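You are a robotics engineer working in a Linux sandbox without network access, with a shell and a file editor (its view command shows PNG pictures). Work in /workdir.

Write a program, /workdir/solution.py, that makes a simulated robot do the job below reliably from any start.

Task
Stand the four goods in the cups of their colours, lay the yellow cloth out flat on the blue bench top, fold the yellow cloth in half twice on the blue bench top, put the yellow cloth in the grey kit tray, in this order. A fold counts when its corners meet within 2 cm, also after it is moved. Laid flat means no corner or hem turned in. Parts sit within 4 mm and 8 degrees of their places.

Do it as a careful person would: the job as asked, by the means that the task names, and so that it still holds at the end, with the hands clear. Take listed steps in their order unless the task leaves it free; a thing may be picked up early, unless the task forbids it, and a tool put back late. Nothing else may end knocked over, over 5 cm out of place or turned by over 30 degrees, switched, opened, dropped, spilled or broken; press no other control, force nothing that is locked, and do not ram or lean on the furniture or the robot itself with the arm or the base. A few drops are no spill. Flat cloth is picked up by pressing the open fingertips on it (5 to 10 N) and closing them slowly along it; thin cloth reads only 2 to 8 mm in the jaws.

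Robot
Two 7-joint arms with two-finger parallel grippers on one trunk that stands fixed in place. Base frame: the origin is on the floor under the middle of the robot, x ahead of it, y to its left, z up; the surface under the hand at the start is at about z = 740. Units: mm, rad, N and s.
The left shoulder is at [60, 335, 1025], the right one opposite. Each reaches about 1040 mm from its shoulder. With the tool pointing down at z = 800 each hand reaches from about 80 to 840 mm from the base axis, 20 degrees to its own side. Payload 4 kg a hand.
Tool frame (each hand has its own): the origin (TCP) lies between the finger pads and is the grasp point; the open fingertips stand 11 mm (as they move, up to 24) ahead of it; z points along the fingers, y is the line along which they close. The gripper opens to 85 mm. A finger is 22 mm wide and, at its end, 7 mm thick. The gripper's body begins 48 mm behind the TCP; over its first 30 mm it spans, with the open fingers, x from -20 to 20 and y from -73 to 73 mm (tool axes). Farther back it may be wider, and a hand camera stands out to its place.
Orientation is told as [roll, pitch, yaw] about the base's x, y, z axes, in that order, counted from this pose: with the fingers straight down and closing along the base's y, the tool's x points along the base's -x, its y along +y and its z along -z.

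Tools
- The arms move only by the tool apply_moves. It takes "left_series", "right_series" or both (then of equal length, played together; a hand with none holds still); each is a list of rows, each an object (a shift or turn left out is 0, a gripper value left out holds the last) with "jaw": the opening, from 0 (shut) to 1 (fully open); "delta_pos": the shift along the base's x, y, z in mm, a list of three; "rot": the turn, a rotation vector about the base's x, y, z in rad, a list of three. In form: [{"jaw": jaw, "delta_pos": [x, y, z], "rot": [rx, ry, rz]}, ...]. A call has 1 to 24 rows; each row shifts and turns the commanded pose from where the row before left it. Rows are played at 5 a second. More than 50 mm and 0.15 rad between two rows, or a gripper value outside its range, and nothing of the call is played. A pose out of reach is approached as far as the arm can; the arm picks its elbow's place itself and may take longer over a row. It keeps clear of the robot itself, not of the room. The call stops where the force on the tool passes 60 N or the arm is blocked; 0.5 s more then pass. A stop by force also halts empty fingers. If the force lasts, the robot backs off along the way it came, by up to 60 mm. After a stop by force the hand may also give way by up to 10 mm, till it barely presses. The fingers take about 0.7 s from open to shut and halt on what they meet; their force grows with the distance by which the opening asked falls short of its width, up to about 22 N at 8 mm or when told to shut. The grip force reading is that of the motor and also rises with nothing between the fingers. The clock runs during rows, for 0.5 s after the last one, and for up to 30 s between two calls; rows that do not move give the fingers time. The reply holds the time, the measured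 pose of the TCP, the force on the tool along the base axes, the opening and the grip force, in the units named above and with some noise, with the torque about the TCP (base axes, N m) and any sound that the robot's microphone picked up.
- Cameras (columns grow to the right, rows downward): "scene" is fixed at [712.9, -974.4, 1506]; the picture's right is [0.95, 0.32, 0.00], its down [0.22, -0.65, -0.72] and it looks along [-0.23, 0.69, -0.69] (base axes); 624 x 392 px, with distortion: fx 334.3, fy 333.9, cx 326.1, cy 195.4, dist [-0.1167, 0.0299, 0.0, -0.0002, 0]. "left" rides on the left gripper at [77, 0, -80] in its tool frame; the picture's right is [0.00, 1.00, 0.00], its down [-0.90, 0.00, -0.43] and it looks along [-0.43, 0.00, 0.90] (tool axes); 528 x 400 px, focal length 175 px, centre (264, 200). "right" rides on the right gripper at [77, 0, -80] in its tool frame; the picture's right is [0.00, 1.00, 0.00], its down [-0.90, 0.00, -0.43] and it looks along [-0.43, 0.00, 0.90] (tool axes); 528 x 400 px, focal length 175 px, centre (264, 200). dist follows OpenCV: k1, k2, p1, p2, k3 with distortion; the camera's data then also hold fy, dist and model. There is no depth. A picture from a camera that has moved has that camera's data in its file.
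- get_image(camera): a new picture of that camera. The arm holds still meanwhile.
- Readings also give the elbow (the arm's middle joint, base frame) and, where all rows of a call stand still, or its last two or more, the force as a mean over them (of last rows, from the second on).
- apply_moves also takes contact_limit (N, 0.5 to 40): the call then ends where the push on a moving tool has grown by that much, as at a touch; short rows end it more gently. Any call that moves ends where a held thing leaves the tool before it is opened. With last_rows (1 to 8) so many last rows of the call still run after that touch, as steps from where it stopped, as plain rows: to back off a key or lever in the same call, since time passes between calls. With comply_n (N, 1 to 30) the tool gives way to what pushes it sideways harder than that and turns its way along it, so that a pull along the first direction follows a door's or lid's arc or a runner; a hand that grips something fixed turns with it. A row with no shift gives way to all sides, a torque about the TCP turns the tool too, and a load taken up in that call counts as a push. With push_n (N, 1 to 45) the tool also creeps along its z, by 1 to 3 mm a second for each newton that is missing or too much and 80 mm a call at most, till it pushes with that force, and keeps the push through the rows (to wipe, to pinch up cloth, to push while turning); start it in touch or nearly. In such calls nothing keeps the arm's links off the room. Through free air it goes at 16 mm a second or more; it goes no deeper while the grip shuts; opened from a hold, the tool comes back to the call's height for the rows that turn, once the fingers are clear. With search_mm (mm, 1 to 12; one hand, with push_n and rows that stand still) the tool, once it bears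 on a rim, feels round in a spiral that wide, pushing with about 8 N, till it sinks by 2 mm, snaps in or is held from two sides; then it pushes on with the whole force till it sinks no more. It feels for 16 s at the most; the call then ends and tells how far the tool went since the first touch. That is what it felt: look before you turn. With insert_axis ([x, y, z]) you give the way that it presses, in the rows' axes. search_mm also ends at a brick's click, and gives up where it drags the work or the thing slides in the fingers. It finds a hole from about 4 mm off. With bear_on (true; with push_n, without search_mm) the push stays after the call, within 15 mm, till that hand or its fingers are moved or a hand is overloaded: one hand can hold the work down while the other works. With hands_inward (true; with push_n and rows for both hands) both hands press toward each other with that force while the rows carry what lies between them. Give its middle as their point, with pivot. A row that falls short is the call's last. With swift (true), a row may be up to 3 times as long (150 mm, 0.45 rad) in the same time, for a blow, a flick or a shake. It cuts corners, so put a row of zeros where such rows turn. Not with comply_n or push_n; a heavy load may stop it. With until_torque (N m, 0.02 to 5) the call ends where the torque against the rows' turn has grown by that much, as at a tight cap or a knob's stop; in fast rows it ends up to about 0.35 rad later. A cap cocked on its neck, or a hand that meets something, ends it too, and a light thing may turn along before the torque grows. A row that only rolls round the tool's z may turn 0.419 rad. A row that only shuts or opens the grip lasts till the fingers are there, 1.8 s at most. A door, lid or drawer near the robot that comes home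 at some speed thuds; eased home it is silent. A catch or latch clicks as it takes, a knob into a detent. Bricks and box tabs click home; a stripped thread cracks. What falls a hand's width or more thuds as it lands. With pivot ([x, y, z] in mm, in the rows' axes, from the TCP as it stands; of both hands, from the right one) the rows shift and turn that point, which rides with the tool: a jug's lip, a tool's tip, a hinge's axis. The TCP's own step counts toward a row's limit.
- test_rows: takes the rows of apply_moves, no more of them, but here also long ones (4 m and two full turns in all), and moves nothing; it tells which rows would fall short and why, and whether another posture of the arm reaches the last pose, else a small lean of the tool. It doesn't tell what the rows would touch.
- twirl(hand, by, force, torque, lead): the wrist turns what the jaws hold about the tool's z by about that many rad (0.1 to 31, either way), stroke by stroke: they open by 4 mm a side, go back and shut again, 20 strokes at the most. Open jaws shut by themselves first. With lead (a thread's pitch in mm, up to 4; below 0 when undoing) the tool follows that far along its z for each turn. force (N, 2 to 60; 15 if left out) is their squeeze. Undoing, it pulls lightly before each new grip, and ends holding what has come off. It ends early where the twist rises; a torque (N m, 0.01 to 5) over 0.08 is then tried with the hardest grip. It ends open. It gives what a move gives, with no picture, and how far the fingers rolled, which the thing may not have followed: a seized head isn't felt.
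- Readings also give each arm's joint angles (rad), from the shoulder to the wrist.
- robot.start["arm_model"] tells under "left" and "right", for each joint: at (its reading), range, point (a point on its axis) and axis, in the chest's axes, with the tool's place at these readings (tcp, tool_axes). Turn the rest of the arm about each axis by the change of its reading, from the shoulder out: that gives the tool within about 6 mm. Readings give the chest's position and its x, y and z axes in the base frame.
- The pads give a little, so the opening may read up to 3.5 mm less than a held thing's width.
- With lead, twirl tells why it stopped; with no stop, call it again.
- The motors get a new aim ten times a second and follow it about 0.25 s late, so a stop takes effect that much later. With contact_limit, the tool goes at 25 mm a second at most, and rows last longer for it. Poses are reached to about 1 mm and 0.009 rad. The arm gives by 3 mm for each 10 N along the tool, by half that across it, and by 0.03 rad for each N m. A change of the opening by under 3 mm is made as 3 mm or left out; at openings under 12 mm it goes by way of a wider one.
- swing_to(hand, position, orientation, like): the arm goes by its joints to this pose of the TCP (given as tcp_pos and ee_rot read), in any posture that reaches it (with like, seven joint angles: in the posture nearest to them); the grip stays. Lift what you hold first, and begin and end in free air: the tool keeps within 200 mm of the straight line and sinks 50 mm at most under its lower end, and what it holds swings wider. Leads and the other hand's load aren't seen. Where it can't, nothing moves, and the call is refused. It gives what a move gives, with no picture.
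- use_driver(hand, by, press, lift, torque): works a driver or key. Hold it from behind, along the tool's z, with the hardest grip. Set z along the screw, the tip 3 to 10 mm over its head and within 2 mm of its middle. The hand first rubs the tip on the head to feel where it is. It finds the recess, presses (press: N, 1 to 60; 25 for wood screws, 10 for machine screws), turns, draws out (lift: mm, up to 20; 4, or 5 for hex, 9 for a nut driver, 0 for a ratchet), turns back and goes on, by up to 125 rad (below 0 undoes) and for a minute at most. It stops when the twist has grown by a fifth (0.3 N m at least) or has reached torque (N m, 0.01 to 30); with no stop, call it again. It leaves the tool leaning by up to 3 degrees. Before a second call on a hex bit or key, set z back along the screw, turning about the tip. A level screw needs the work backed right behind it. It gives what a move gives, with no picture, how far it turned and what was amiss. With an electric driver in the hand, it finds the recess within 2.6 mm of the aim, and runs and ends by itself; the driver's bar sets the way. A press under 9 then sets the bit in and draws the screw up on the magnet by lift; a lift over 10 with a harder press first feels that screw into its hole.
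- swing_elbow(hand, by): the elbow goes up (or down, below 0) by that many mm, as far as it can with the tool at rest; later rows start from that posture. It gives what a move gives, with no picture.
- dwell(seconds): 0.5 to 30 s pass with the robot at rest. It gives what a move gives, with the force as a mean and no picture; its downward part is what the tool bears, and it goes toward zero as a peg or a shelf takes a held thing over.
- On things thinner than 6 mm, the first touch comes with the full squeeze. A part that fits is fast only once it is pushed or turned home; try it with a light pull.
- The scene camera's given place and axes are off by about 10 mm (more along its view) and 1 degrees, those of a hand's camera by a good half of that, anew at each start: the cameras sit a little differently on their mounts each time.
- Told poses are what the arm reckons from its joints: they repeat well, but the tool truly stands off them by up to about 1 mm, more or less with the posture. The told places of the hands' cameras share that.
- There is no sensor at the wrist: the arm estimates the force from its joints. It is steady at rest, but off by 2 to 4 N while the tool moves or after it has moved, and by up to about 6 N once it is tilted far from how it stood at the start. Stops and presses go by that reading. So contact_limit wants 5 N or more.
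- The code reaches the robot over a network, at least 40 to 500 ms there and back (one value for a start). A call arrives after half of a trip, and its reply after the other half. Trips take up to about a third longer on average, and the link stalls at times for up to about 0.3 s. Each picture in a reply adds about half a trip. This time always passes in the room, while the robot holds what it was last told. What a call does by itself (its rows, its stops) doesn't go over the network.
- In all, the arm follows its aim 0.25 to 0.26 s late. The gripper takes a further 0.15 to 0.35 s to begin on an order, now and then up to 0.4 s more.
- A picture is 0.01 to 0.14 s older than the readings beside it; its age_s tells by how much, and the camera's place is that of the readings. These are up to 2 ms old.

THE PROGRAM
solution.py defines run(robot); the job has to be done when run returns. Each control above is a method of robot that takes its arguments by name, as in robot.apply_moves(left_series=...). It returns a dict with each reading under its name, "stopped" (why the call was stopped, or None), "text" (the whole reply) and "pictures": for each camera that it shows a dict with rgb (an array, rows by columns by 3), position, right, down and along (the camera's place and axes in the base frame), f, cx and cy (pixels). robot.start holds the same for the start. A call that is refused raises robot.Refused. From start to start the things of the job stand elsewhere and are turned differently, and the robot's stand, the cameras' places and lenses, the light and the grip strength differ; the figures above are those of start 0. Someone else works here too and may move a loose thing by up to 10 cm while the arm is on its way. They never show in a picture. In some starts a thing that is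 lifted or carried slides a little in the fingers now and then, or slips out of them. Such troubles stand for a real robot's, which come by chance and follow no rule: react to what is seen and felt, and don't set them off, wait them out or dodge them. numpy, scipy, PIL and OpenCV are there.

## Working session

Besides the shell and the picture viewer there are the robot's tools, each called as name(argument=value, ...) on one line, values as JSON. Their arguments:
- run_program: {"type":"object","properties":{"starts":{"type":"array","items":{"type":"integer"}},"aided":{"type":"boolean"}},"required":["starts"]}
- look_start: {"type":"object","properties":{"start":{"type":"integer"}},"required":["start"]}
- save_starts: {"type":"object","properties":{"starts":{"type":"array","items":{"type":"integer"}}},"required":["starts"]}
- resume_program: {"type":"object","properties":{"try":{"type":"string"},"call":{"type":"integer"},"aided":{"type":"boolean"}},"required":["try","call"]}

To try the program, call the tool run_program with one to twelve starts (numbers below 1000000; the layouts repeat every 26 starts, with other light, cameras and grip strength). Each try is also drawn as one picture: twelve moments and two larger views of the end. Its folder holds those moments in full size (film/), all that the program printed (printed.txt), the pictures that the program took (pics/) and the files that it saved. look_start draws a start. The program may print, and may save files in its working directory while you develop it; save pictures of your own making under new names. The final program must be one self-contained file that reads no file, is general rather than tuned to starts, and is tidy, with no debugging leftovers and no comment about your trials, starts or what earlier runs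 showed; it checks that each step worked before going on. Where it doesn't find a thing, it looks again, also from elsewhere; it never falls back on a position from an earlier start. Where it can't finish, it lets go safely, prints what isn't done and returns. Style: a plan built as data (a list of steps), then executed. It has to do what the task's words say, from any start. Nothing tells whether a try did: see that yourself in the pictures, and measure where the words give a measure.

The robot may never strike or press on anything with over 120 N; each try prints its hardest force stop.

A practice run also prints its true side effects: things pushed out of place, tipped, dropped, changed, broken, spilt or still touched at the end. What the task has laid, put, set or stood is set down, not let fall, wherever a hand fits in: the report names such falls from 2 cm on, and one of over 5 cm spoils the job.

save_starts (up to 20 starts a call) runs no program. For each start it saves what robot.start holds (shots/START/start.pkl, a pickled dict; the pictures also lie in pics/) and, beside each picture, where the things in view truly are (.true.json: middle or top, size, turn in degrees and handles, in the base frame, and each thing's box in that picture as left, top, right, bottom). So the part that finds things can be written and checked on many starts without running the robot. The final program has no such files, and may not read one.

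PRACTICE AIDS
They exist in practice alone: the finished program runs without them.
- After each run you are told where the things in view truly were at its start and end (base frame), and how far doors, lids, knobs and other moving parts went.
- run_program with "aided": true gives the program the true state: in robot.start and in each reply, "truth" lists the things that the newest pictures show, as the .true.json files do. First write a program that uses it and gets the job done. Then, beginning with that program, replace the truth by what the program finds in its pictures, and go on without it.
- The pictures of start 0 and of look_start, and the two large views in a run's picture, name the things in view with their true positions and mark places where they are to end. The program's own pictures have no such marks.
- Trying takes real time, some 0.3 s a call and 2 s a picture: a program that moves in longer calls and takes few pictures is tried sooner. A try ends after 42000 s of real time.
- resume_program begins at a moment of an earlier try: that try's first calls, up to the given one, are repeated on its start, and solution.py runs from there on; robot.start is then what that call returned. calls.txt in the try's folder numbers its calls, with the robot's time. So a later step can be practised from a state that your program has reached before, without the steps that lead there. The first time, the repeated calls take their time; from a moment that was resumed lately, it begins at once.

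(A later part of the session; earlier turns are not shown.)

```bash
cd /workdir && cat src/10_head.py src/20_arms.py src/50_job.py
```

```text
"""Stand four goods in their cups, spread a cloth, fold it twice and lay it in the tray.

Lengths are in mm and angles in rad, in the robot's base frame unless said otherwise.
The job is the list PLAN at the end of this file; run() works through it.
"""
import contextlib
import itertools
from collections import namedtuple
from functools import cached_property

import cv2
import numpy as np
from scipy.ndimage import gaussian_filter1d, map_coordinates, minimum_filter1d
from scipy.optimize import least_squares
from scipy.spatial.transform import Rotation

HANDS = ("left", "right")
SIDE = {"left": 1.0, "right": -1.0}
UP = np.array([0.0, 0.0, 1.0])
BENCH_Z = 740.0


class Trouble(Exception):
    """A step cannot go on as planned."""


class Spoilt(Trouble):
    """The cloth has lost its shape and has to be spread anew."""


def note(*words):
    """Tell how the job is going."""
    print(*words)


def norm(v):
    return float(np.linalg.norm(v))


def unit(v):
    v = np.asarray(v, float)
    return v / max(norm(v), 1e-9)


def wrap(angle):
    return (angle + np.pi) % (2 * np.pi) - np.pi


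def heading(v):
    return float(np.arctan2(v[1], v[0]))


def along(angle):
    return np.array([np.cos(angle), np.sin(angle)])


def across(v):
    """A level vector turned a quarter turn to the left."""
    return np.array([-v[1], v[0]])


def turned(v, angle):
    """Level vectors (one or many) turned to the left."""
    return np.asarray(v, float) @ np.array([along(angle), across(along(angle))])


def at(xy, z):
    """Level coordinates (one point or many) raised to a height."""
    xy = np.asarray(xy, float)[..., :2]
    return np.concatenate([xy, np.broadcast_to(np.asarray(z, float)[..., None], xy.shape[:-1] + (1,))], -1)


def turn(rotvec):
    return Rotation.from_rotvec(rotvec).as_matrix()
# ---------------------------------------------------------------- arms

FINGERS_DOWN = np.diag([-1.0, 1.0, -1.0])
JAW_MAX = 85.0
UPPER_ARM, FOREARM, WRIST_TO_TCP = 421.0, 314.0, 309.5
SHOULDER = {hand: np.array([60.0, 335.0 * SIDE[hand], 1025.0]) for hand in HANDS}

Pose = namedtuple("Pose", "pos rot jaw", defaults=(None, None, None))
Posture = namedtuple("Posture", "elbow wrist span bend roll")


def fingertip(opening):
    """How far the fingertips stand ahead of the TCP; they swing forward as they shut."""
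    return np.sqrt(57.5 ** 2 - (opening / 2 - 5.5) ** 2) - 33.0


def tool(yaw, pitch=0.0, lean=(0.0, 0.0)):
    """Tool axes: pitched about the closing line, turned by yaw, then leant so that the fingers
    point toward the level vector lean, by its length."""
    return turn([lean[1], -lean[0], 0.0]) @ turn(UP * yaw) @ turn([0.0, pitch, 0.0]) @ FINGERS_DOWN


def yaw_of(rot):
    return heading(rot[:, 1]) - np.pi / 2


def posture(hand, pos, rot):
    """Roughly how the arm stands at a pose, with the elbow up."""
    wrist = pos - WRIST_TO_TCP * rot[:, 2] - SHOULDER[hand]
    span = min(norm(wrist), UPPER_ARM + FOREARM - 1.0)
    out = unit(wrist)
    ahead = (span ** 2 + UPPER_ARM ** 2 - FOREARM ** 2) / (2 * span)
    elbow = ahead * out + np.sqrt(max(UPPER_ARM ** 2 - ahead ** 2, 0.0)) * unit(UP - out * out[2])
    forearm = unit(span * out - elbow)
    hinge = unit(np.cross(forearm, rot[:, 2]))
    roll = np.arctan2(-SIDE[hand] * hinge @ rot[:, 0], -hinge @ rot[:, 1])
    bend = np.arccos(np.clip(forearm @ rot[:, 2], -1, 1))
    return Posture(SHOULDER[hand] + elbow, SHOULDER[hand] + wrist, norm(wrist), float(bend), float(roll))


def ease(hand, pos, rot):
    """How far a pose lies inside the arm's comfortable range, in mm (below 0: outside it)."""
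    _, _, span, bend, roll = posture(hand, pos, rot)
    return min(722.0 - span, span - 275.0, 200 * (1.92 - bend), 200 * (bend - 0.3), 200 * (2.95 - abs(roll)))


def roll_room(hand, poses):
    """Like ease, for the wrist's roll on the way through several poses."""
    return 200 * (2.95 - np.abs(np.unwrap([posture(hand, pose.pos, pose.rot).roll for pose in poses])).max())


def arm_gap(poses):
    """Roughly the least distance between the two arms."""
    balls = []
    for hand, pose in poses.items():
        elbow, wrist = posture(hand, pose.pos, pose.rot)[:2]
        middles = np.r_[np.linspace(pose.pos - 60 * pose.rot[:, 2], wrist, 7), np.linspace(wrist, elbow, 8),
                        pose.pos + np.array([[75.0, 0, -87], [62, 0, -150]]) @ pose.rot.T]
        balls.append((middles, np.r_[60, 60, 60, 62, 66, 70, 70, [60] * 8, 36, 45]))
    (a, radii_a), (b, radii_b) = balls
    return float((np.linalg.norm(a[:, None] - b, axis=2) - radii_a[:, None] - radii_b).min())


def drawn_in(hand, pose):
    """The pose moved level toward the shoulder as far as the arm's length requires."""
    wrist = pose.pos - WRIST_TO_TCP * pose.rot[:, 2] - SHOULDER[hand]
    excess = norm(wrist[:2]) - np.sqrt(max(728.0 ** 2 - wrist[2] ** 2, 0.0))
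    return pose._replace(pos=pose.pos - max(excess, 0.0) * unit(at(wrist, 0.0)))


class Chain:
    """One arm's joints. It follows a path with the least joint motion, so its elbow wanders."""

    def __init__(self, model, chest):
        self.at, self.ranges, self.points, self.axes, self.tcp = (np.array(model[key], float)
                                                                  for key in ("at", "range", "point", "axis", "tcp"))
        self.chest = np.array(chest, float)

    def frames(self, joints):
        """A point on each joint's axis, these axes, and the TCP."""
        rot, shift, points, axes = np.eye(3), self.chest, [], []
        for point, axis, own in zip(self.points, self.axes, turn(self.axes * (joints - self.at)[:, None])):
            points.append(rot @ point + shift)
            axes.append(rot @ axis)
            rot = rot @ own
            shift = points[-1] - rot @ point
        return np.array(points), np.array(axes), rot @ self.tcp + shift

    def after(self, joints, row):
        """The joints after a row."""
        for _ in range(3):
            points, axes, tcp = self.frames(joints)
            jacobian = np.c_[np.cross(axes, tcp - points) / 1000, axes]
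            twist = np.r_[np.divide(row["delta_pos"], 1000), row["rot"]] / 3
            joints = joints + jacobian @ np.linalg.solve(jacobian.T @ jacobian + 1e-5 * np.eye(6), twist)
        return joints

    def strays(self, joints, wall):
        """Whether the elbow should be brought back to its highest place: near the side wall, a joint's end or a straight wrist,
        or when it has swung far, the hand is in free air and the upper arm would not then stand upright."""
        points, _, tcp = self.frames(joints)
        elbow, out = points[3] - points[1], unit(points[5] - points[1])
        aside = elbow - (elbow @ out) * out
        top = unit(UP - out * out[2])
        highest, swivel = elbow - aside + norm(aside) * top, np.arccos(np.clip(unit(aside) @ top, -1, 1))
        if points[3][1] > wall - 85 and elbow[1] > highest[1] + 20:
            return True
        if (np.abs(self.ranges - joints[:, None]).min() < 0.1 or joints[5] < 0.35) and swivel > 0.15:
            return True
        return swivel > 0.35 and norm(aside) > 90 and tcp[2] > BENCH_Z + 85 and highest[:2] @ unit(out[:2]) > 110


class Arms:
    """Moves the hands along straight legs between absolute poses and keeps the latest readings."""

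    def __init__(self, robot):
        self.robot = robot
        self.state = robot.start
        self.chains = {hand: Chain(self.state["arm_model"][hand], self.state["chest position"]) for hand in HANDS}
        self.side_wall, self.cramped = np.inf, set()

    def pos(self, hand):
        return np.array(self.state[hand + "_tcp_pos"], float)

    def rot(self, hand):
        return Rotation.from_euler("xyz", self.state[hand + "_ee_rot"]).as_matrix() @ FINGERS_DOWN

    def opening(self, hand):
        return float(self.state[hand + "_gripper_width"])

    def tip(self, hand):
        return self.pos(hand) + self.rot(hand)[:, 2] * fingertip(self.opening(hand))

    def force(self, hand):
        return np.array(self.state.get(hand + "_mean force", self.state[hand + "_contact_force"]), float)

    def call(self, control, **arguments):
        try:
            self.state = getattr(self.robot, control)(**arguments)
        except self.robot.Refused as refusal:
            raise Trouble(f"{control} was refused: {refusal}") from refusal
        return self.state

    @staticmethod
    def _turns(hand, start, goal, joint):
        """Split a change of orientation into a roll about the tool's axis, taken the way round that
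        the last joint allows from its present angle, and a tilt."""
        tilt = np.cross(start.rot[:, 2], goal.rot[:, 2])
        tilt = unit(tilt) * np.arctan2(norm(tilt), start.rot[:, 2] @ goal.rot[:, 2])
        rest = start.rot.T @ turn(-tilt) @ goal.rot
        roll = np.arctan2(rest[1, 0], rest[0, 0])
        if abs(roll) > 0.7:
            change = posture(hand, goal.pos, goal.rot).roll - joint
            roll += 2 * np.pi * np.round((SIDE[hand] * change - roll) / (2 * np.pi))
        return roll, tilt

    def trace(self, legs):
        """The poses, row by row, of legs given as dicts: hand -> Pose, 'step' (mm a row), 'rows' (at least)."""
        hands = [hand for hand in HANDS if any(hand in leg for leg in legs)]
        path = {hand: [Pose(self.pos(hand), self.rot(hand))] for hand in hands}
        joints = {hand: self.state[hand + "_joint angles"][6] for hand in hands}
        for leg in legs:
            count, changes = leg.get("rows", 1), {}
            for hand in hands:
                start, goal = path[hand][-1], leg.get(hand, Pose())
                goal = Pose(start.pos if goal.pos is None else np.asarray(goal.pos, float),
                            start.rot if goal.rot is None else goal.rot, goal.jaw)
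                roll, tilt = self._turns(hand, start, goal, joints[hand])
                changes[hand] = start, goal, roll, tilt
                count = max(count, int(np.ceil(norm(goal.pos - start.pos) / leg.get("step", 48.0))),
                            int(np.ceil(np.hypot(roll, norm(tilt)) / 0.145)))
            for count in itertools.count(count):
                rows = {hand: [drawn_in(hand, Pose(start.pos + share * (goal.pos - start.pos),
                                                   turn(share * tilt) @ start.rot @ turn(UP * share * roll), goal.jaw))
                               for share in np.arange(1, count + 1) / count]
                        for hand, (start, goal, roll, tilt) in changes.items()}
                if all(norm(a.pos - b.pos) < 49.5 for h in hands for a, b in zip(path[h][-1:] + rows[h], rows[h])):
                    break
            for hand in hands:
                path[hand] += rows[hand]
                joints[hand] = np.unwrap([joints[hand]] + [posture(hand, pose.pos, pose.rot).roll for pose in rows[hand]])[-1]
        return path

    def _steady_rows(self, hand, rows, least):
        """How many of the rows, and at least so many, can be played before the elbow strays."""
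        joints = np.array(self.state[hand + "_joint angles"], float)
        for count, row in enumerate(rows):
            if count >= least and self.chains[hand].strays(joints, self.side_wall):
                return count
            joints = self.chains[hand].after(joints, row)
        return len(rows)

    def move(self, *legs, **options):
        """Play the legs, and raise the elbows on the way where they stray. Returns why the robot stopped
        or fell short, or None."""
        series = {}
        for hand, poses in self.trace(legs).items():
            rows = series[hand] = []
            for before, after in zip(poses, poses[1:]):
                rows.append({"delta_pos": (after.pos - before.pos).tolist(),
                             "rot": Rotation.from_matrix(after.rot @ before.rot.T).as_rotvec().tolist()})
                if after.jaw is not None:
                    rows[-1]["jaw"] = float(np.clip(after.jaw / JAW_MAX, 0.0, 1.0))
        least = dict.fromkeys(series, 24 if options else 1)
        while total := len(next(iter(series.values()))):
            size = int(np.ceil(total / np.ceil(total / 24)))
            steady = {hand: self._steady_rows(hand, rows[:size], least[hand]) for hand, rows in series.items()}
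            count = min(steady.values())
            reply = self.call("apply_moves", **{hand + "_series": rows[:count] for hand, rows in series.items()}, **options)
            short = [key for key in reply if "out of reach" in key]
            self.cramped |= {hand for hand in series if any(hand in key for key in short) or reply[hand + "_joint angles"][5] < 0
                             or "blocked" in (reply["stopped"] or "")}
            if reply["stopped"] or short:
                return reply["stopped"] or short[0]
            for hand in series:
                if steady[hand] < min(size, count + 3):
                    if self.call("swing_elbow", hand=hand, by=200.0)["stopped"]:
                        return self.state["stopped"]
                    least[hand] = 2 if norm(np.subtract(self.state[hand + "_elbow"], reply[hand + "_elbow"])) > 10 else 8
                series[hand] = series[hand][count:]
        return None
# ---------------------------------------------------------------- what the robot knows, and looking around

def hand_boxes(opening):
    """The hand as boxes in tool axes: their middles and half sizes."""
    tip, half = fingertip(opening), opening / 2
    spans = [((-20, 20), (-max(half + 31, 58), max(half + 31, 58)), (-78, -48)),    # body
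             ((-42, 42), (-62, 62), (-105, -78)),
             ((-62, 46), (-46, 46), (-330, -105)),                                # wrist
             ((35, 108), (-16, 16), (-112, -62)),                                 # camera
             ((35, 95), (-48, 48), (-180, -120))]
    for s in (-1, 1):
        spans += [((-11, 11), sorted((s * half, s * (half + 9))), (tip - 22, tip)),
                  ((-13, 13), sorted((s * half, s * (half + 17))), (tip - 42, tip - 22)),
                  ((-20, 20), sorted((s * half, s * (half + 31))), (-48, tip - 42))]
    spans = np.array(spans, float)
    return spans.mean(2), (spans[..., 1] - spans[..., 0]) / 2


def hand_corners(pose):
    middles, halves = hand_boxes(pose.jaw)
    signs = np.array(list(itertools.product((-1, 1), repeat=3)))
    return pose.pos + (middles[:, None] + halves[:, None] * signs).reshape(-1, 3) @ pose.rot.T


def hand_gap(pose, points, boxes=slice(None)):
    """The least distance from the hand to any of the points."""
    if not len(points):
        return 99.0
    middles, halves = hand_boxes(pose.jaw)
    over = np.abs(((points - pose.pos) @ pose.rot)[:, None] - middles[boxes]) - halves[boxes]
    return float((np.linalg.norm(np.maximum(over, 0), axis=2) + np.minimum(over.max(2), 0)).min())


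TRAVEL_Z = BENCH_Z + 135  # fingertips at this height pass over every good


def above(pose, z=TRAVEL_Z):
    """The pose raised until the lowest part of the hand is at z."""
    return pose._replace(pos=pose.pos + UP * (z - hand_corners(pose)[:, 2].min()))


class Job:
    """The robot together with all that it has found out."""

    def __init__(self, robot):
        self.robot, self.arms = robot, Arms(robot)
        self.cameras, self.views = {}, []
        for hand in HANDS:
            picture = robot.start["pictures"][hand]
            self.cameras[hand] = Camera(picture, self.arms.pos(hand))
            self.cameras[hand].balance(picture)
            self.views.append(View(hand, self.cameras[hand], picture, self.arms.pos(hand)))
        self.bench = self.tray = None
        self.goods, self.load = {}, None
        self.seated, self.lost, self.upset = set(), set(), set()    # colours of goods
        self.heap = np.zeros((0, 3))
        self.cloth = self.crease = None      # the cloth's outline, and the side of it that is its last fold
        self.cloth_place = np.array([500.0, 200.0])
        self.overhang = False                # whether held cloth may hang beyond the bench's edge
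        self.missed_folds = 0

    def look(self, hand):
        picture = self.robot.get_image(camera=hand)["pictures"][hand]
        self.views = self.views[-15:] + [View(hand, self.cameras[hand], picture, self.arms.pos(hand))]
        return self.views[-1]

    def pose(self, hand):
        return Pose(self.arms.pos(hand), self.arms.rot(hand), self.arms.opening(hand))

    def go(self, *legs, **options):
        """Move, and treat any stop as trouble."""
        stopped = self.arms.move(*legs, **options)
        if stopped:
            raise Trouble(stopped)

    def draw_back(self, leg):
        """Move open hands off the cloth; that it leaves them on the way is no trouble."""
        if self.arms.move(leg):
            self.go(leg)

    def rise(self, hand):
        """A leg straight up to where the hand passes over all goods, if it is not there yet."""
        here = self.pose(hand)
        return {hand: Pose(at(here.pos, max(here.pos[2], above(here).pos[2])))}

    def travel(self, hand, goal):
        """Legs that take the empty hand over everything to a pose above the goods."""
        start = self.rise(hand)[hand].pos
        path = self.arms.trace([{hand: Pose(start)}, {hand: goal}])[hand]
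        lowest = min(hand_corners(pose._replace(jaw=goal.jaw))[:, 2].min() for pose in path if pose.pos[2] > start[2] - 1 or pose.jaw is not None)
        extra = UP * max(0.0, TRAVEL_Z - 5 - lowest)
        return [{hand: Pose(start + extra)}, {hand: goal._replace(pos=goal.pos + extra)}, {hand: goal}]

    def shift(self, goals):
        """Take both hands over the goods to their goals: together, or one after the other if that keeps the arms apart."""
        def gap(legs):
            path = self.arms.trace(legs)
            return min(15.0, *(arm_gap(dict(zip(HANDS, poses))) for poses in zip(path["left"][1:], path["right"][1:])))

        rise = {**self.rise("left"), **self.rise("right")}
        orders = [[goals]] + [[{hand: goals[hand]} for hand in order] for order in itertools.permutations(HANDS)]
        self.go(*max(([rise] + legs for legs in orders), key=gap), {})

    def unwind(self):
        """Lift each empty hand whose arm has fallen short of a pose, been blocked or bent its wrist the wrong way,
        and swing that arm back to how it stood at first."""
        start = self.robot.start
        for hand in sorted(self.arms.cramped):
            self.arms.move({hand: Pose(at(self.arms.pos(hand), max(self.arms.pos(hand)[2], TRAVEL_Z + 80)))})
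            if self.arms.pos(hand)[2] > TRAVEL_Z + 60:
                with contextlib.suppress(Trouble):
                    self.arms.call("swing_to", hand=hand, position=list(start[hand + "_tcp_pos"]),
                                   orientation=list(start[hand + "_ee_rot"]), like=list(start[hand + "_joint angles"]))
        self.arms.cramped.clear()

    def look_from(self, hand, pose):
        self.go(*self.travel(hand, pose), {})
        return self.look(hand)

    def wall_gap(self, pose):
        """The least distance from the hand to the walls behind and left of the bench."""
        return float(self.bench.margins(hand_corners(pose))[:, [1, 3]].min())

    def obstacles(self, without=None):
        """Points on the tray and on the goods."""
        ahead, left = (np.linspace(-half, half, int(half / 4)) for half in TRAY_HALF)
        rim = [self.tray.point(u, v) for u in ahead for v in left[[0, -1]]]
        rim += [self.tray.point(u, v) for u in (ahead[0], CUP_ROW - 35, ahead[-1]) for v in left]
        cups = [self.tray.cup(colour) + (radius + 2) * circle(16) for colour, (_, radius) in CUPS.items()]
        goods = [placing.cloud() for colour, placing in self.goods.items() if colour != without]
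        return np.concatenate([at(rim, TRAY_RIM_Z), at(np.concatenate(cups), CUP_RIM_Z)] + goods)

    def resting(self, hand):
        """A pose high up at the hand's own side, out of the other hand's way."""
        y = min(self.bench.left - 190, 340.0) if hand == "left" else -400.0
        return Pose(np.array([400.0, y, 1080.0]), tool(SIDE[hand] * 1.2), JAW_MAX)


def viewpoint(hand, xy, z, yaw, pitch=0.0):
    """A pose from which the hand's camera has xy well in view, drawn in until the arm reaches it."""
    rot = tool(yaw, pitch)
    pos = at(xy, z) + at(along(yaw), 0.0) * (77 - (z + 80 - BENCH_Z) * np.tan(0.36 - pitch))
    for _ in range(60):
        if ease(hand, pos, rot) > 0:
            break
        outward = unit(at(pos - SHOULDER[hand], 0.0))
        pos = pos + 10 * outward * (1 if norm((pos - SHOULDER[hand])[:2]) < 450 else -1)
    return Pose(pos, rot, JAW_MAX)


def facing(hand, xy, twist):
    """The yaw that points away from the hand's shoulder toward xy, twisted the way that its wrist turns."""
    return heading(xy - SHOULDER[hand][:2]) + SIDE[hand] * twist


def bench_tour(job, height=1020.0):
    """Pictures from above that together cover the bench."""
    bench = job.bench
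    for hand, y in (("right", bench.right + 250), ("right", bench.right + 500), ("left", bench.left - 280)):
        for x in (bench.near + 180, bench.far - 150):
            xy = np.array([x, y])
            other = HANDS[hand == "left"]
            job.go({hand: Pose(at(job.arms.pos(hand), max(job.arms.pos(hand)[2], TRAVEL_Z + 40)))},
                   {hand: viewpoint(hand, xy, height, facing(hand, xy, 0.5)), other: job.resting(other)}, {})
            yield job.look(hand)


def trace_heap(views, bench):
    """Points that are yellow in every picture that shows them."""
    grid = np.stack(np.meshgrid(np.arange(bench.near, bench.far, 12.0), np.arange(bench.right, bench.left, 12.0),
                                BENCH_Z + np.array([8.0, 30, 50, 70])), -1).reshape(-1, 3)
    yellow, bare = np.zeros(len(grid)), np.zeros(len(grid))
    for view in views:
        pixels = view.project(grid)
        yellow += view.inside(pixels) * sample(view.mask("yellow"), pixels)
        bare += view.inside(pixels) * sample(view.mask("blue"), pixels)
    return grid[(yellow > 1.5) & (bare < 0.5)]


def get_bearings(job):
    """Look at the cups and the bench's edges from several poses, and calibrate both cameras on them."""
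    job.bench = rough_bench(job.views)
    job.arms.side_wall = job.bench.left
    found = next(filter(None, map(spot_cups, itertools.chain(job.views[-1:], bench_tour(job)))), None)
    if not found:
        raise Trouble("the tray's cups were not found")
    job.tray = found[0]
    for _ in range(3):
        cups = job.tray.point(CUP_ROW, 0)
        end = np.array([(job.bench.near + job.bench.far) / 2 - 60, job.bench.left - 230])
        views = []
        for z, twist, pitch in ((1000, 0.25, 0.0), (880, 0.25, 0.25), (880, 1.6, 0.1), (880, 3.1, 0.1)):
            left = Pose(at([np.clip(end[0], 420, 600), min(end[1], 330)], z + 15), tool(twist + 0.4 * (twist < 3), 0.0), JAW_MAX)
            job.go({"right": viewpoint("right", cups, z, facing("right", cups, twist), pitch), "left": left}, {})
            views += [job.look(hand) for hand in HANDS]
        job.bench, job.tray, agreement = calibrate(views, job.cameras)
        if agreement > 0.85:
            job.arms.side_wall = job.bench.left
            job.heap = trace_heap(views, job.bench)
            if len(job.heap):
                job.cloth_place = job.heap[:, :2].mean(0)
            return
    raise Trouble("the cameras could not be calibrated")
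```

```bash
cd /workdir && cat src/70_cloth_seen.py src/72_cloth_hands.py
```

```text
# ---------------------------------------------------------------- the cloth's outline

CLOTH = 315.0    # side of the square cloth
SPACING = 2.0    # between the points of an outline


def cross(a, b):
    return a[..., 0] * b[..., 1] - a[..., 1] * b[..., 0]


class Outline:
    """The cloth's silhouette on a level surface, as evenly spaced points that run anticlockwise."""

    def __init__(self, points):
        points = gaussian_filter1d(points, 0.8, axis=0, mode="wrap")
        area = cross(points, np.roll(points, -1, 0)).sum() / 2
        loop = np.r_[points, points[:1]][::int(np.sign(area))]
        run = np.r_[0, np.cumsum(np.linalg.norm(np.diff(loop, axis=0), axis=1))]
        self.points = np.stack([np.interp(np.arange(0, run[-1], SPACING), run, loop[:, k]) for k in (0, 1)], 1)
        self.area = abs(float(area))
        moments = cv2.moments(self.points.astype(np.float32))
        self.middle = np.array([moments["m10"], moments["m01"]]) / moments["m00"]

    @property
    def spread(self):
        """The share of the cloth's full area that it covers."""
        return self.area / CLOTH ** 2

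    def angles(self, arm):
        """The inner angle at every point, between the points that far before and after it."""
        steps = int(arm / SPACING)
        before, after = (np.roll(self.points, shift, 0) - self.points for shift in (steps, -steps))
        return np.arctan2(cross(after, before), (after * before).sum(1)) % (2 * np.pi)

    @cached_property
    def corners(self):
        """Indices of the points where the outline bends sharply outward."""
        angles = (self.angles(10.0) + self.angles(24.0) + self.angles(44.0)) / 3
        return np.flatnonzero((angles == minimum_filter1d(angles, 17, mode="wrap")) & (angles < 2.5))

    def between(self, first, last):
        """The points from one index on to another."""
        return self.points[(first + np.arange((last - first) % len(self.points) + 1)) % len(self.points)]

    def depth(self, xy):
        """How far a point lies inside the outline."""
        return cv2.pointPolygonTest(self.points.astype(np.float32), tuple(map(float, xy)), True)

    @cached_property
    def frame(self):
        """The four corners, anticlockwise, of the quadrilateral whose sides fit the outline best."""
        corners = cv2.boxPoints(cv2.minAreaRect(self.points.astype(np.float32))).astype(float)
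        corners = corners[::int(np.sign(cross(corners[1] - corners[0], corners[2] - corners[1])))]
        for _ in range(3):
            sides = np.roll(corners, -1, 0) - corners
            offsets = self.points[:, None] - corners
            nearest = np.abs(cross(sides, offsets) / np.linalg.norm(sides, axis=1)).argmin(1)
            shares = (offsets * sides).sum(2) / (sides ** 2).sum(1)
            lines = []
            for k in range(4):
                points = self.points[(nearest == k) & (np.abs(shares[:, k] - 0.5) < 0.42)]
                points = points if len(points) > 5 else corners[[k, (k + 1) % 4]]
                lines.append(cv2.fitLine(points.astype(np.float32), cv2.DIST_L1, 0, 0.01, 0.01).reshape(2, 2))
            if any(abs(cross(lines[k - 1][0], lines[k][0])) < 0.5 for k in range(4)):
                break
            corners = np.array([p + u * cross(q - p, v) / cross(u, v)
                                for (u, p), (v, q) in zip(lines[-1:] + lines, lines)], float)
        return corners

    @cached_property
    def tips(self):
        """The frame's corners, moved to where they just enclose the outline close by."""
        tips = []
        for k, corner in enumerate(self.frame):
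            normals = np.array([across(unit(self.frame[k - 1] - corner)), across(unit(corner - self.frame[(k + 1) % 4]))])
            close = self.points[np.linalg.norm(self.points - corner, axis=1) < self.corner_gaps[k] + 20]
            tips.append(np.linalg.solve(normals, (close @ normals.T).max(0)))
        return np.array(tips)

    @property
    def sides(self):
        return np.linalg.norm(np.roll(self.frame, -1, 0) - self.frame, axis=1)

    @property
    def corner_gaps(self):
        """How far the outline stays from each corner of its frame."""
        return np.linalg.norm(self.points[:, None] - self.frame, axis=2).min(0)

    def corner_toward(self, way):
        """The index of the frame's corner that lies farthest in a direction."""
        return int(np.argmax(self.frame @ way))

    def side_toward(self, way):
        """The index of the frame's side, and of its first corner, that faces a direction."""
        return int(np.argmax(cross(way, np.roll(self.frame, -1, 0) - self.frame)))

    def side_point(self, k, share=0.5):
        """The place on the outline at a share of the way along the frame's side k, and the inward direction there."""
        a, b, c, d = np.roll(self.frame, -k, 0)
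        point = a + share * (b - a)
        inward = unit(d + share * (c - d) - point)
        offsets = self.points - point
        close = (np.abs(cross(offsets, inward)) < 30) & (offsets @ inward < 60)
        return point + inward * (np.median(offsets[close] @ inward) if close.any() else 0.0), inward

    @property
    def raggedness(self):
        """The greatest distance from the outline to its frame."""
        frame = self.frame.astype(np.float32)
        return max(abs(cv2.pointPolygonTest(frame, tuple(point), True)) for point in self.points)


def trace_cloth(view, level=BENCH_Z + 2):
    """The outline of the largest yellow patch in a picture (or None), and whether all of it shows."""
    count, labels, stats, _ = cv2.connectedComponentsWithStats(cv2.morphologyEx(view.mask("yellow"), cv2.MORPH_CLOSE, disc(1)))
    if count < 2 or stats[1:, cv2.CC_STAT_AREA].max() < 300:
        return None, False
    patch = (labels == 1 + stats[1:, cv2.CC_STAT_AREA].argmax()).astype(np.uint8)
    pixels, normals = view.outline(patch)
    if len(pixels) < 30:
        return None, False
    beyond = pixels + 4 * normals
    fingers = (sample(view.hsv[..., 1], beyond) < 0.2) & (beyond[:, 1] > 0.55 * view.size[1])
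    whole = view.inside(cv2.findNonZero(patch)[:, 0], 5).all() and fingers.sum() < 4
    return Outline(view.on_level(pixels, level)), bool(whole)


def bluntness(view, outline, k):
    """How far the cloth's border in a close picture stays from where the edges at the outline's corner k would meet."""
    corner = outline.frame[k]
    points = view.on_level(view.outline(view.mask("yellow"))[0], BENCH_Z + 2)
    points = points[np.linalg.norm(points - corner, axis=1) < 90]
    lines = []
    for j in (1, -1):
        edge = unit(outline.frame[(k + j) % 4] - corner)
        near = points[(np.abs((points - corner) @ edge - 36) < 20) & (np.abs(cross(edge, points - corner)) < 14)]
        if len(near) < 10:
            return max(outline.corner_gaps[k], 12.0)
        lines.append((np.median(cross(edge, near - corner)), edge))
    offsets, edges = zip(*lines)
    meeting = corner + np.linalg.solve([across(edge) for edge in edges], offsets)
    outward = -unit(edges[0] + edges[1])
    return float(((meeting - points) @ outward).min())
# ---------------------------------------------------------------- handling the cloth

# The fingers close across the yaw, from the opening, while the hand shifts by the level vector draw.
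# The hand leans away from the other one by the splay.
Grip = namedtuple("Grip", "xy yaw opening draw splay", defaults=(np.zeros(2), 0.0))
# A place on the hands' way: the middle between them, their height, the heading from the right hand to the left one,
# and how many mm a row they go there.
Stop = namedtuple("Stop", "middle height heading step", defaults=(25,))


class Lay(namedtuple("Lay", "stops direction over_edge")):
    """The way on which hanging cloth is laid down, the direction in which it is pulled at the end,
    and whether it is drawn over the bench's edge."""

    @property
    def end(self):
        return self.stops[-1].middle

    @property
    def heading(self):
        return self.stops[-1].heading


STAND_FRONT = 160.0    # the robot's own stand reaches this far ahead
PUSH = 7.0             # newtons with which the fingertips press on the cloth

PARKED = {"left": Pose(np.array([470.0, 360.0, 950.0]), tool(np.pi), JAW_MAX),
          "right": Pose(np.array([460.0, -450.0, 950.0]), tool(-2.6), JAW_MAX)}
RETREATS = {"left": [(0, 0, 0), (-170, 10, 50), (130, 10, 200)], "right": [(0, 0, 0), (-100, -260, 30)]}


def reaching(hand, tip, yaw, jaw=0.0, splay=np.zeros(2), level=False):
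    """The pose with the fingertips at tip, leant from or toward the shoulder as far as the arm requires;
    if level, only in the way that keeps both fingertips at one height."""
    outward = unit((tip - SHOULDER[hand])[:2]) if posture(hand, tip, FINGERS_DOWN).span > 450 else along(np.pi)
    if level:
        outward = along(yaw) * np.copysign(1.0, along(yaw) @ outward)
    poses = []
    for lean in np.arange(0.0, 0.6 if level else 1.2, 0.04):
        rot = tool(yaw, 0.0, splay + lean * outward)
        pose = Pose(tip - rot[:, 2] * fingertip(jaw), rot, jaw)
        arm = posture(hand, pose.pos, rot)
        slack = min(714 - arm.span, arm.span - 279, 200 * (1.88 - arm.bend), 200 * (arm.bend - 0.33))
        if slack > 0:
            return pose
        poses.append((slack - 20 * lean, pose))
    return max(poses, key=lambda option: option[0])[1]


def slant(pose):
    return float(np.arccos(np.clip(-pose.rot[2, 2], -1, 1)))


def overhead(xy, distance):
    """A pose from which the left hand's camera sees what lies round xy, clear of its own fingers."""
    outward = xy - SHOULDER["left"][:2]
    xy = xy + max(380 - norm(outward), 0) * unit(outward)
    for lean in np.arange(0.0, 0.7, 0.05):
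        rot = tool(np.pi, 0.0, lean * unit(outward))
        pose = Pose(at(xy, BENCH_Z) - rot @ np.array([77 - 0.1 * distance, 0, distance - 80]), rot, JAW_MAX)
        if ease("left", pose.pos, rot) > 0:
            break
    return pose


def look_at_cloth(job, label="seen"):
    """Find the whole outline of the cloth, first where it is expected and then along the bench."""
    job.unwind()
    bench, xy, outline = job.bench, job.cloth_place, None
    places = [np.array([(bench.near + bench.far) / 2 - 60, bench.left - y]) for y in (300, 550, 750)]
    for distance in (420, 460, 500, 500, 500, 500):
        xy = np.clip(xy, [300, -200], [720, bench.left - 200])
        job.shift(with_parked({"left": overhead(xy, distance)}))
        outline, whole = trace_cloth(job.look("left"))
        if whole or not outline and not places:
            break
        xy = outline.middle if outline else places.pop(0)
    if not outline:
        raise Trouble("the cloth was not found")
    job.cloth, job.cloth_place = outline, outline.middle
    debug_tell(job, label, job.cloth)


def cloth_room(job, points):
    """How far points lie inside the part of the bench where the hands can work on the cloth."""
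    cups = np.array([job.tray.cup(colour) for colour in CUPS])
    to_cups = np.linalg.norm(points[..., None, :] - cups, axis=-1).min(-1)
    return np.min([(job.bench.margins(points) - [20, 60, 12, 130]).min(-1), job.tray.distance(points) - 40, to_cups - 95], 0)


def clearance(job, poses):
    """How far the hands in these poses stay from the tray, the goods and the walls, less a margin."""
    points = job.obstacles()
    return min(min(hand_gap(pose, points[np.linalg.norm(points - pose.pos, axis=1) < 220]), job.wall_gap(pose) - 10) - 8
               for pose in poses)


def plan_landings(job, angles, span, width, length, travels, signs=(1, -1), wish=None):
    """Lays with these headings that have room on the bench, those that are easiest to reach first. They pull the
    cloth along while lowering it, at first so gently that the bench draws its lower edge back. The function wish
    adds costs for the places where they might end."""
    bench = job.bench
    ends = np.stack(np.meshgrid(np.arange(max(bench.near, 255), bench.far, 10.0), np.arange(-200, 420, 10.0)), -1).reshape(-1, 2)
    border = np.array([(a, b) for a in np.linspace(0, 1, 6) for b in np.linspace(-0.5, 0.5, 5) if a in (0, 1) or abs(b) == 0.5])
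    options = []
    for angle, sign, travel in itertools.product(angles, signs, travels):
        line, direction = along(angle), sign * across(along(angle))
        # The cloth's lower edge first touches the bench some way after the start.
        swept = ends[:, None] + (15 - border[:, :1] * (0.9 * travel + 15)) * direction + border[:, 1:] * width * line
        cost = 4 * np.maximum(-cloth_room(job, swept).min(1), 0) + 0.6 * (max(travels) - travel) + 100 * abs(angle - angles[0])
        for hand, (back, most) in itertools.product(HANDS, ((0, 690), (0.8 * travel, 760), (travel, 820))):
            tips = ends - back * direction + SIDE[hand] * span / 2 * line
            distance = np.linalg.norm(tips - SHOULDER[hand][:2], axis=1)
            cost += (0.5 * np.maximum(distance - most, 0) + 0.03 * distance) * (1 if span else 0.3)
            cost += 0.5 * np.maximum(400 - distance, 0) + 2 * np.maximum(260 - tips[:, 0], 0)
            cost += 4 * np.maximum(138 - bench.margins(tips)[:, 1], 0)
        if wish:
            cost += wish(ends, direction)
        knee = 0.7 * length
        bend = min(1.15 * knee, 0.62 * travel)
        way = [(travel, length + 15, 40), (bend, knee, 25), ((bend + 25) / 2, knee / 2 + 14, 25), (25, 25, 25), (0, 11, 15)]
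        stops = [Stop(ends[cost.argmin()] - back * direction, height, angle, step) for back, height, step in way]
        options.append((cost.min(), Lay(stops, direction, False)))
    return [lay for _, lay in sorted(options, key=lambda option: option[0])]


def plan_drags(job, width, length, margins):
    """Lays that lower the cloth in front of the bench and draw it up over the edge, which keeps it taut all the way,
    until it lies a margin inside."""
    near, lays = job.bench.near, []
    drop = near - min(50.0, (near - STAND_FRONT) / 2)
    swept = np.array([(x, y) for x in np.linspace(near + 20, near + length + 30, 10) for y in (-width / 2, width / 2)])
    lanes = [y for y in np.arange(0.0, 400, 10) if cloth_room(job, swept + [0, y]).min() > -10]
    for y, margin in itertools.product(lanes[:7:6], margins):
        end = near + length + margin
        way = [(drop, length + 15, 40), (drop, length - 50, 25), (near - 5, 30, 30), (end - 15, 16, 20), (end, 11, 20)]
        lays.append(Lay([Stop(np.array([x, y]), height, np.pi / 2, step) for x, height, step in way], along(0.0), True))
    return lays


class Hold:
    """Grips for one hand or both, and the poses in which the hands carry the cloth by them."""

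    def __init__(self, grips):
        self.grips, self.slack = grips, 0.0
        tips = {hand: grip.xy + grip.draw for hand, grip in grips.items()}
        line = tips["left"] - tips["right"] if len(grips) == 2 else np.zeros(2)
        self.middle, self.span = np.mean(list(tips.values()), 0), norm(line)
        self.heading = np.pi / 2 + wrap(heading(line) - np.pi / 2)

    def poses(self, stop, wider=0.0):
        reach = (self.span + self.slack + wider) / 2 * along(stop.heading)
        return {hand: reaching(hand, at(stop.middle + SIDE[hand] * reach, BENCH_Z + stop.height),
                               grip.yaw + stop.heading - self.heading, 0.0,
                               -SIDE[hand] * grip.splay * along(stop.heading), level=stop.height < 28)
                for hand, grip in self.grips.items()}

    def leg(self, stop, wider=0.0):
        return {**self.poses(stop, wider), "step": stop.step}

    def open_poses(self, height):
        return {hand: reaching(hand, at(grip.xy, BENCH_Z + height), grip.yaw, grip.opening,
                               -SIDE[hand] * grip.splay * along(self.heading), level=True)
                for hand, grip in self.grips.items()}

    def comfort(self, job, lay):
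        """How well the arms can take these grips and make the lay with them; below 0 they cannot."""
        first, taken = lay.stops[0], self.open_poses(5)
        aloft = [self.poses(Stop((self.middle + first.middle) / 2, 150, (self.heading + first.heading) / 2)),
                 self.poses(first._replace(height=200))]
        low = [self.poses(stop) for stop in lay.stops if stop.height <= 30]
        comforts = [ease(hand, pose.pos, pose.rot) for poses in [taken] + low for hand, pose in poses.items()]
        comforts += [3 * clearance(job, poses.values()) for poses in (taken, aloft[1], low[0], low[-1])]
        comforts += [roll_room(hand, [poses[hand] for poses in [taken] + aloft + low]) for hand in self.grips]
        if len(self.grips) == 2:
            others = [hovering(taken), self.poses(Stop(self.middle, 60, self.heading))]
            comforts += [2 * arm_gap(poses) for poses in [taken, low[0], low[-1]] + aloft + others]
        return min(comforts) + 0.02 * np.minimum(comforts, 150).mean()


def best_hold(job, grips, lays_for):
    """Share two grips out to the hands, or give one to the left, and turn each hand the way that suits it best.
    Returns the hold, the first of its lays that the arms can make, and their comfort."""
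    options = []
    for order in itertools.permutations(grips):
        hold = Hold(dict(zip(HANDS, order)))
        if abs(hold.heading - np.pi / 2) > 1.9:
            continue
        flipped = [Hold({hand: grip._replace(yaw=grip.yaw + flip) for hand, grip, flip in zip(HANDS, order, flips)})
                  for flips in itertools.product((0, np.pi), repeat=len(grips))]
        for lay in lays_for(hold)[:8]:
            options.append(max(((each, lay, each.comfort(job, lay)) for each in flipped), key=lambda option: option[2]))
            if options[-1][2] > 0:
                break
    return max(options, key=lambda option: (option[2] > 0 and option[1].over_edge, option[2]))


def holding(job):
    return [hand for hand in HANDS if 0.7 < job.arms.opening(hand) < 18]


def hovering(poses):
    """The poses raised over the goods, with the hands a little farther apart."""
    return {hand: pose._replace(pos=pose.pos + [0, 30 * SIDE[hand] * (len(poses) - 1), 145]) for hand, pose in poses.items()}


def with_parked(poses, *later):
    """These poses, and for a hand that has none a place out of the other's way, also at its later poses."""
    def gap(parked):
        return min(70.0, *(arm_gap({**parked, **each}) for low in (poses, *later) for each in (low, hovering(low))))

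    places = [{hand: PARKED[hand]._replace(pos=PARKED[hand].pos + retreat)}
              for hand in HANDS if hand not in poses for retreat in RETREATS[hand]]
    return {**max(places, key=gap, default={}), **poses}


def approach(job, poses, *later):
    """Bring the hands from above to just over these poses, and park a hand that has none."""
    job.shift({**with_parked(poses, *later), **hovering(poses)})
    job.go({hand: pose._replace(pos=pose.pos + 40 * UP) for hand, pose in poses.items()},
           {**{hand: pose._replace(pos=pose.pos + 11 * np.sin(slant(pose)) * UP) for hand, pose in poses.items()}, "step": 15})


def pinch(job, hold):
    approach(job, hold.open_poses(5 + (TRAY_FLOOR_Z - BENCH_Z) * (job.tray.distance(hold.middle) < 0)))
    return gather(job, hold.grips, PUSH)


def gather(job, grips, push):
    """Press the open fingertips on the cloth and close them along it. Returns whether all grips took;
    if not, the hands let go."""
    arms = job.arms
    rows = int(np.ceil(max(grip.opening for grip in grips.values()) / 13))
    if arms.move(*({hand: Pose(arms.pos(hand) + share * at(grip.draw, 0.0), None, (1 - share) * grip.opening)
                    for hand, grip in grips.items()} for share in np.minimum(np.arange(rows + 3) / rows, 1)), push_n=push):
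        arms.move({**{hand: Pose(jaw=0.0) for hand in grips}, "rows": 4}, push_n=push)
    debug("pinched", [arms.opening(hand) for hand in grips], [round(arms.tip(hand)[2]) for hand in grips])
    if set(holding(job)) >= set(grips):
        return True
    open_hands(job, {hand: -at(grip.draw, 0.0)[:2] for hand, grip in grips.items()}, 50.0)
    return False


def hang_and_lay(job, hold, lay):
    """Lift the cloth until it hangs free, and lay it down."""
    first = lay.stops[0]
    legs = [hold.leg(Stop(hold.middle, 27, hold.heading), -hold.slack)]
    for share in np.linspace(0, 1, 5)[1:]:
        stop = Stop(hold.middle + share ** 2 * (first.middle - hold.middle), 50 + (first.height - 50) * min(1.5 * share, 1),
                    hold.heading + share * (first.heading - hold.heading), first.step)
        legs.append(hold.leg(stop, (share - 1) * hold.slack))
    job.overhang = lay.over_edge
    for part in (legs + [{"rows": 4}], map(hold.leg, lay.stops[1:])):
        job.go(*part)
        if set(holding(job)) != set(hold.grips):
            raise Trouble("the cloth slipped out of the fingers")
    job.overhang = False


def open_hands(job, shifts, opening):
    """Open the fingers while the hands shift by their level vectors, and lift them off."""
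    here = {hand: job.arms.pos(hand) for hand in shifts}
    legs = [{hand: Pose(here[hand] + share * at(shift, 0.0), None, share * opening) for hand, shift in shifts.items()}
            for share in (1 / 3, 2 / 3, 1, 1)]
    job.go(*legs)
    job.draw_back({**{hand: Pose(here[hand] + at(1.3 * shift, 70.0)) for hand, shift in shifts.items()}, "step": 24})


def free_hands(job):
    """Set down whatever cloth the hands still hold, where the bench is clear, and open them."""
    hands = holding(job)
    empty = [hand for hand in HANDS if hand not in hands]
    if empty:
        job.arms.move({hand: Pose(jaw=45.0) for hand in empty}, {}, {hand: job.rise(hand)[hand] for hand in empty})
    if hands:
        job.arms.move({"left": Pose(), **{hand: PARKED[hand] for hand in empty}})
        hold = Hold({hand: Grip(job.arms.tip(hand)[:2], yaw_of(job.arms.rot(hand)), 0.0, splay=0.15) for hand in hands})
        height = max(job.arms.tip(hands[0])[2] - BENCH_Z, 250.0 * job.overhang)
        if height > 70:
            lay = plan_landings(job, [np.pi / 2], 200, 300, height, [300], [1])[0]
            job.arms.move(*(hold.leg(stop._replace(heading=hold.heading)) for stop in [Stop(hold.middle, height, 0.0)] + lay.stops))
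        open_hands(job, {hand: np.zeros(2) for hand in hands}, 45.0)
    job.overhang = False
    job.unwind()
```

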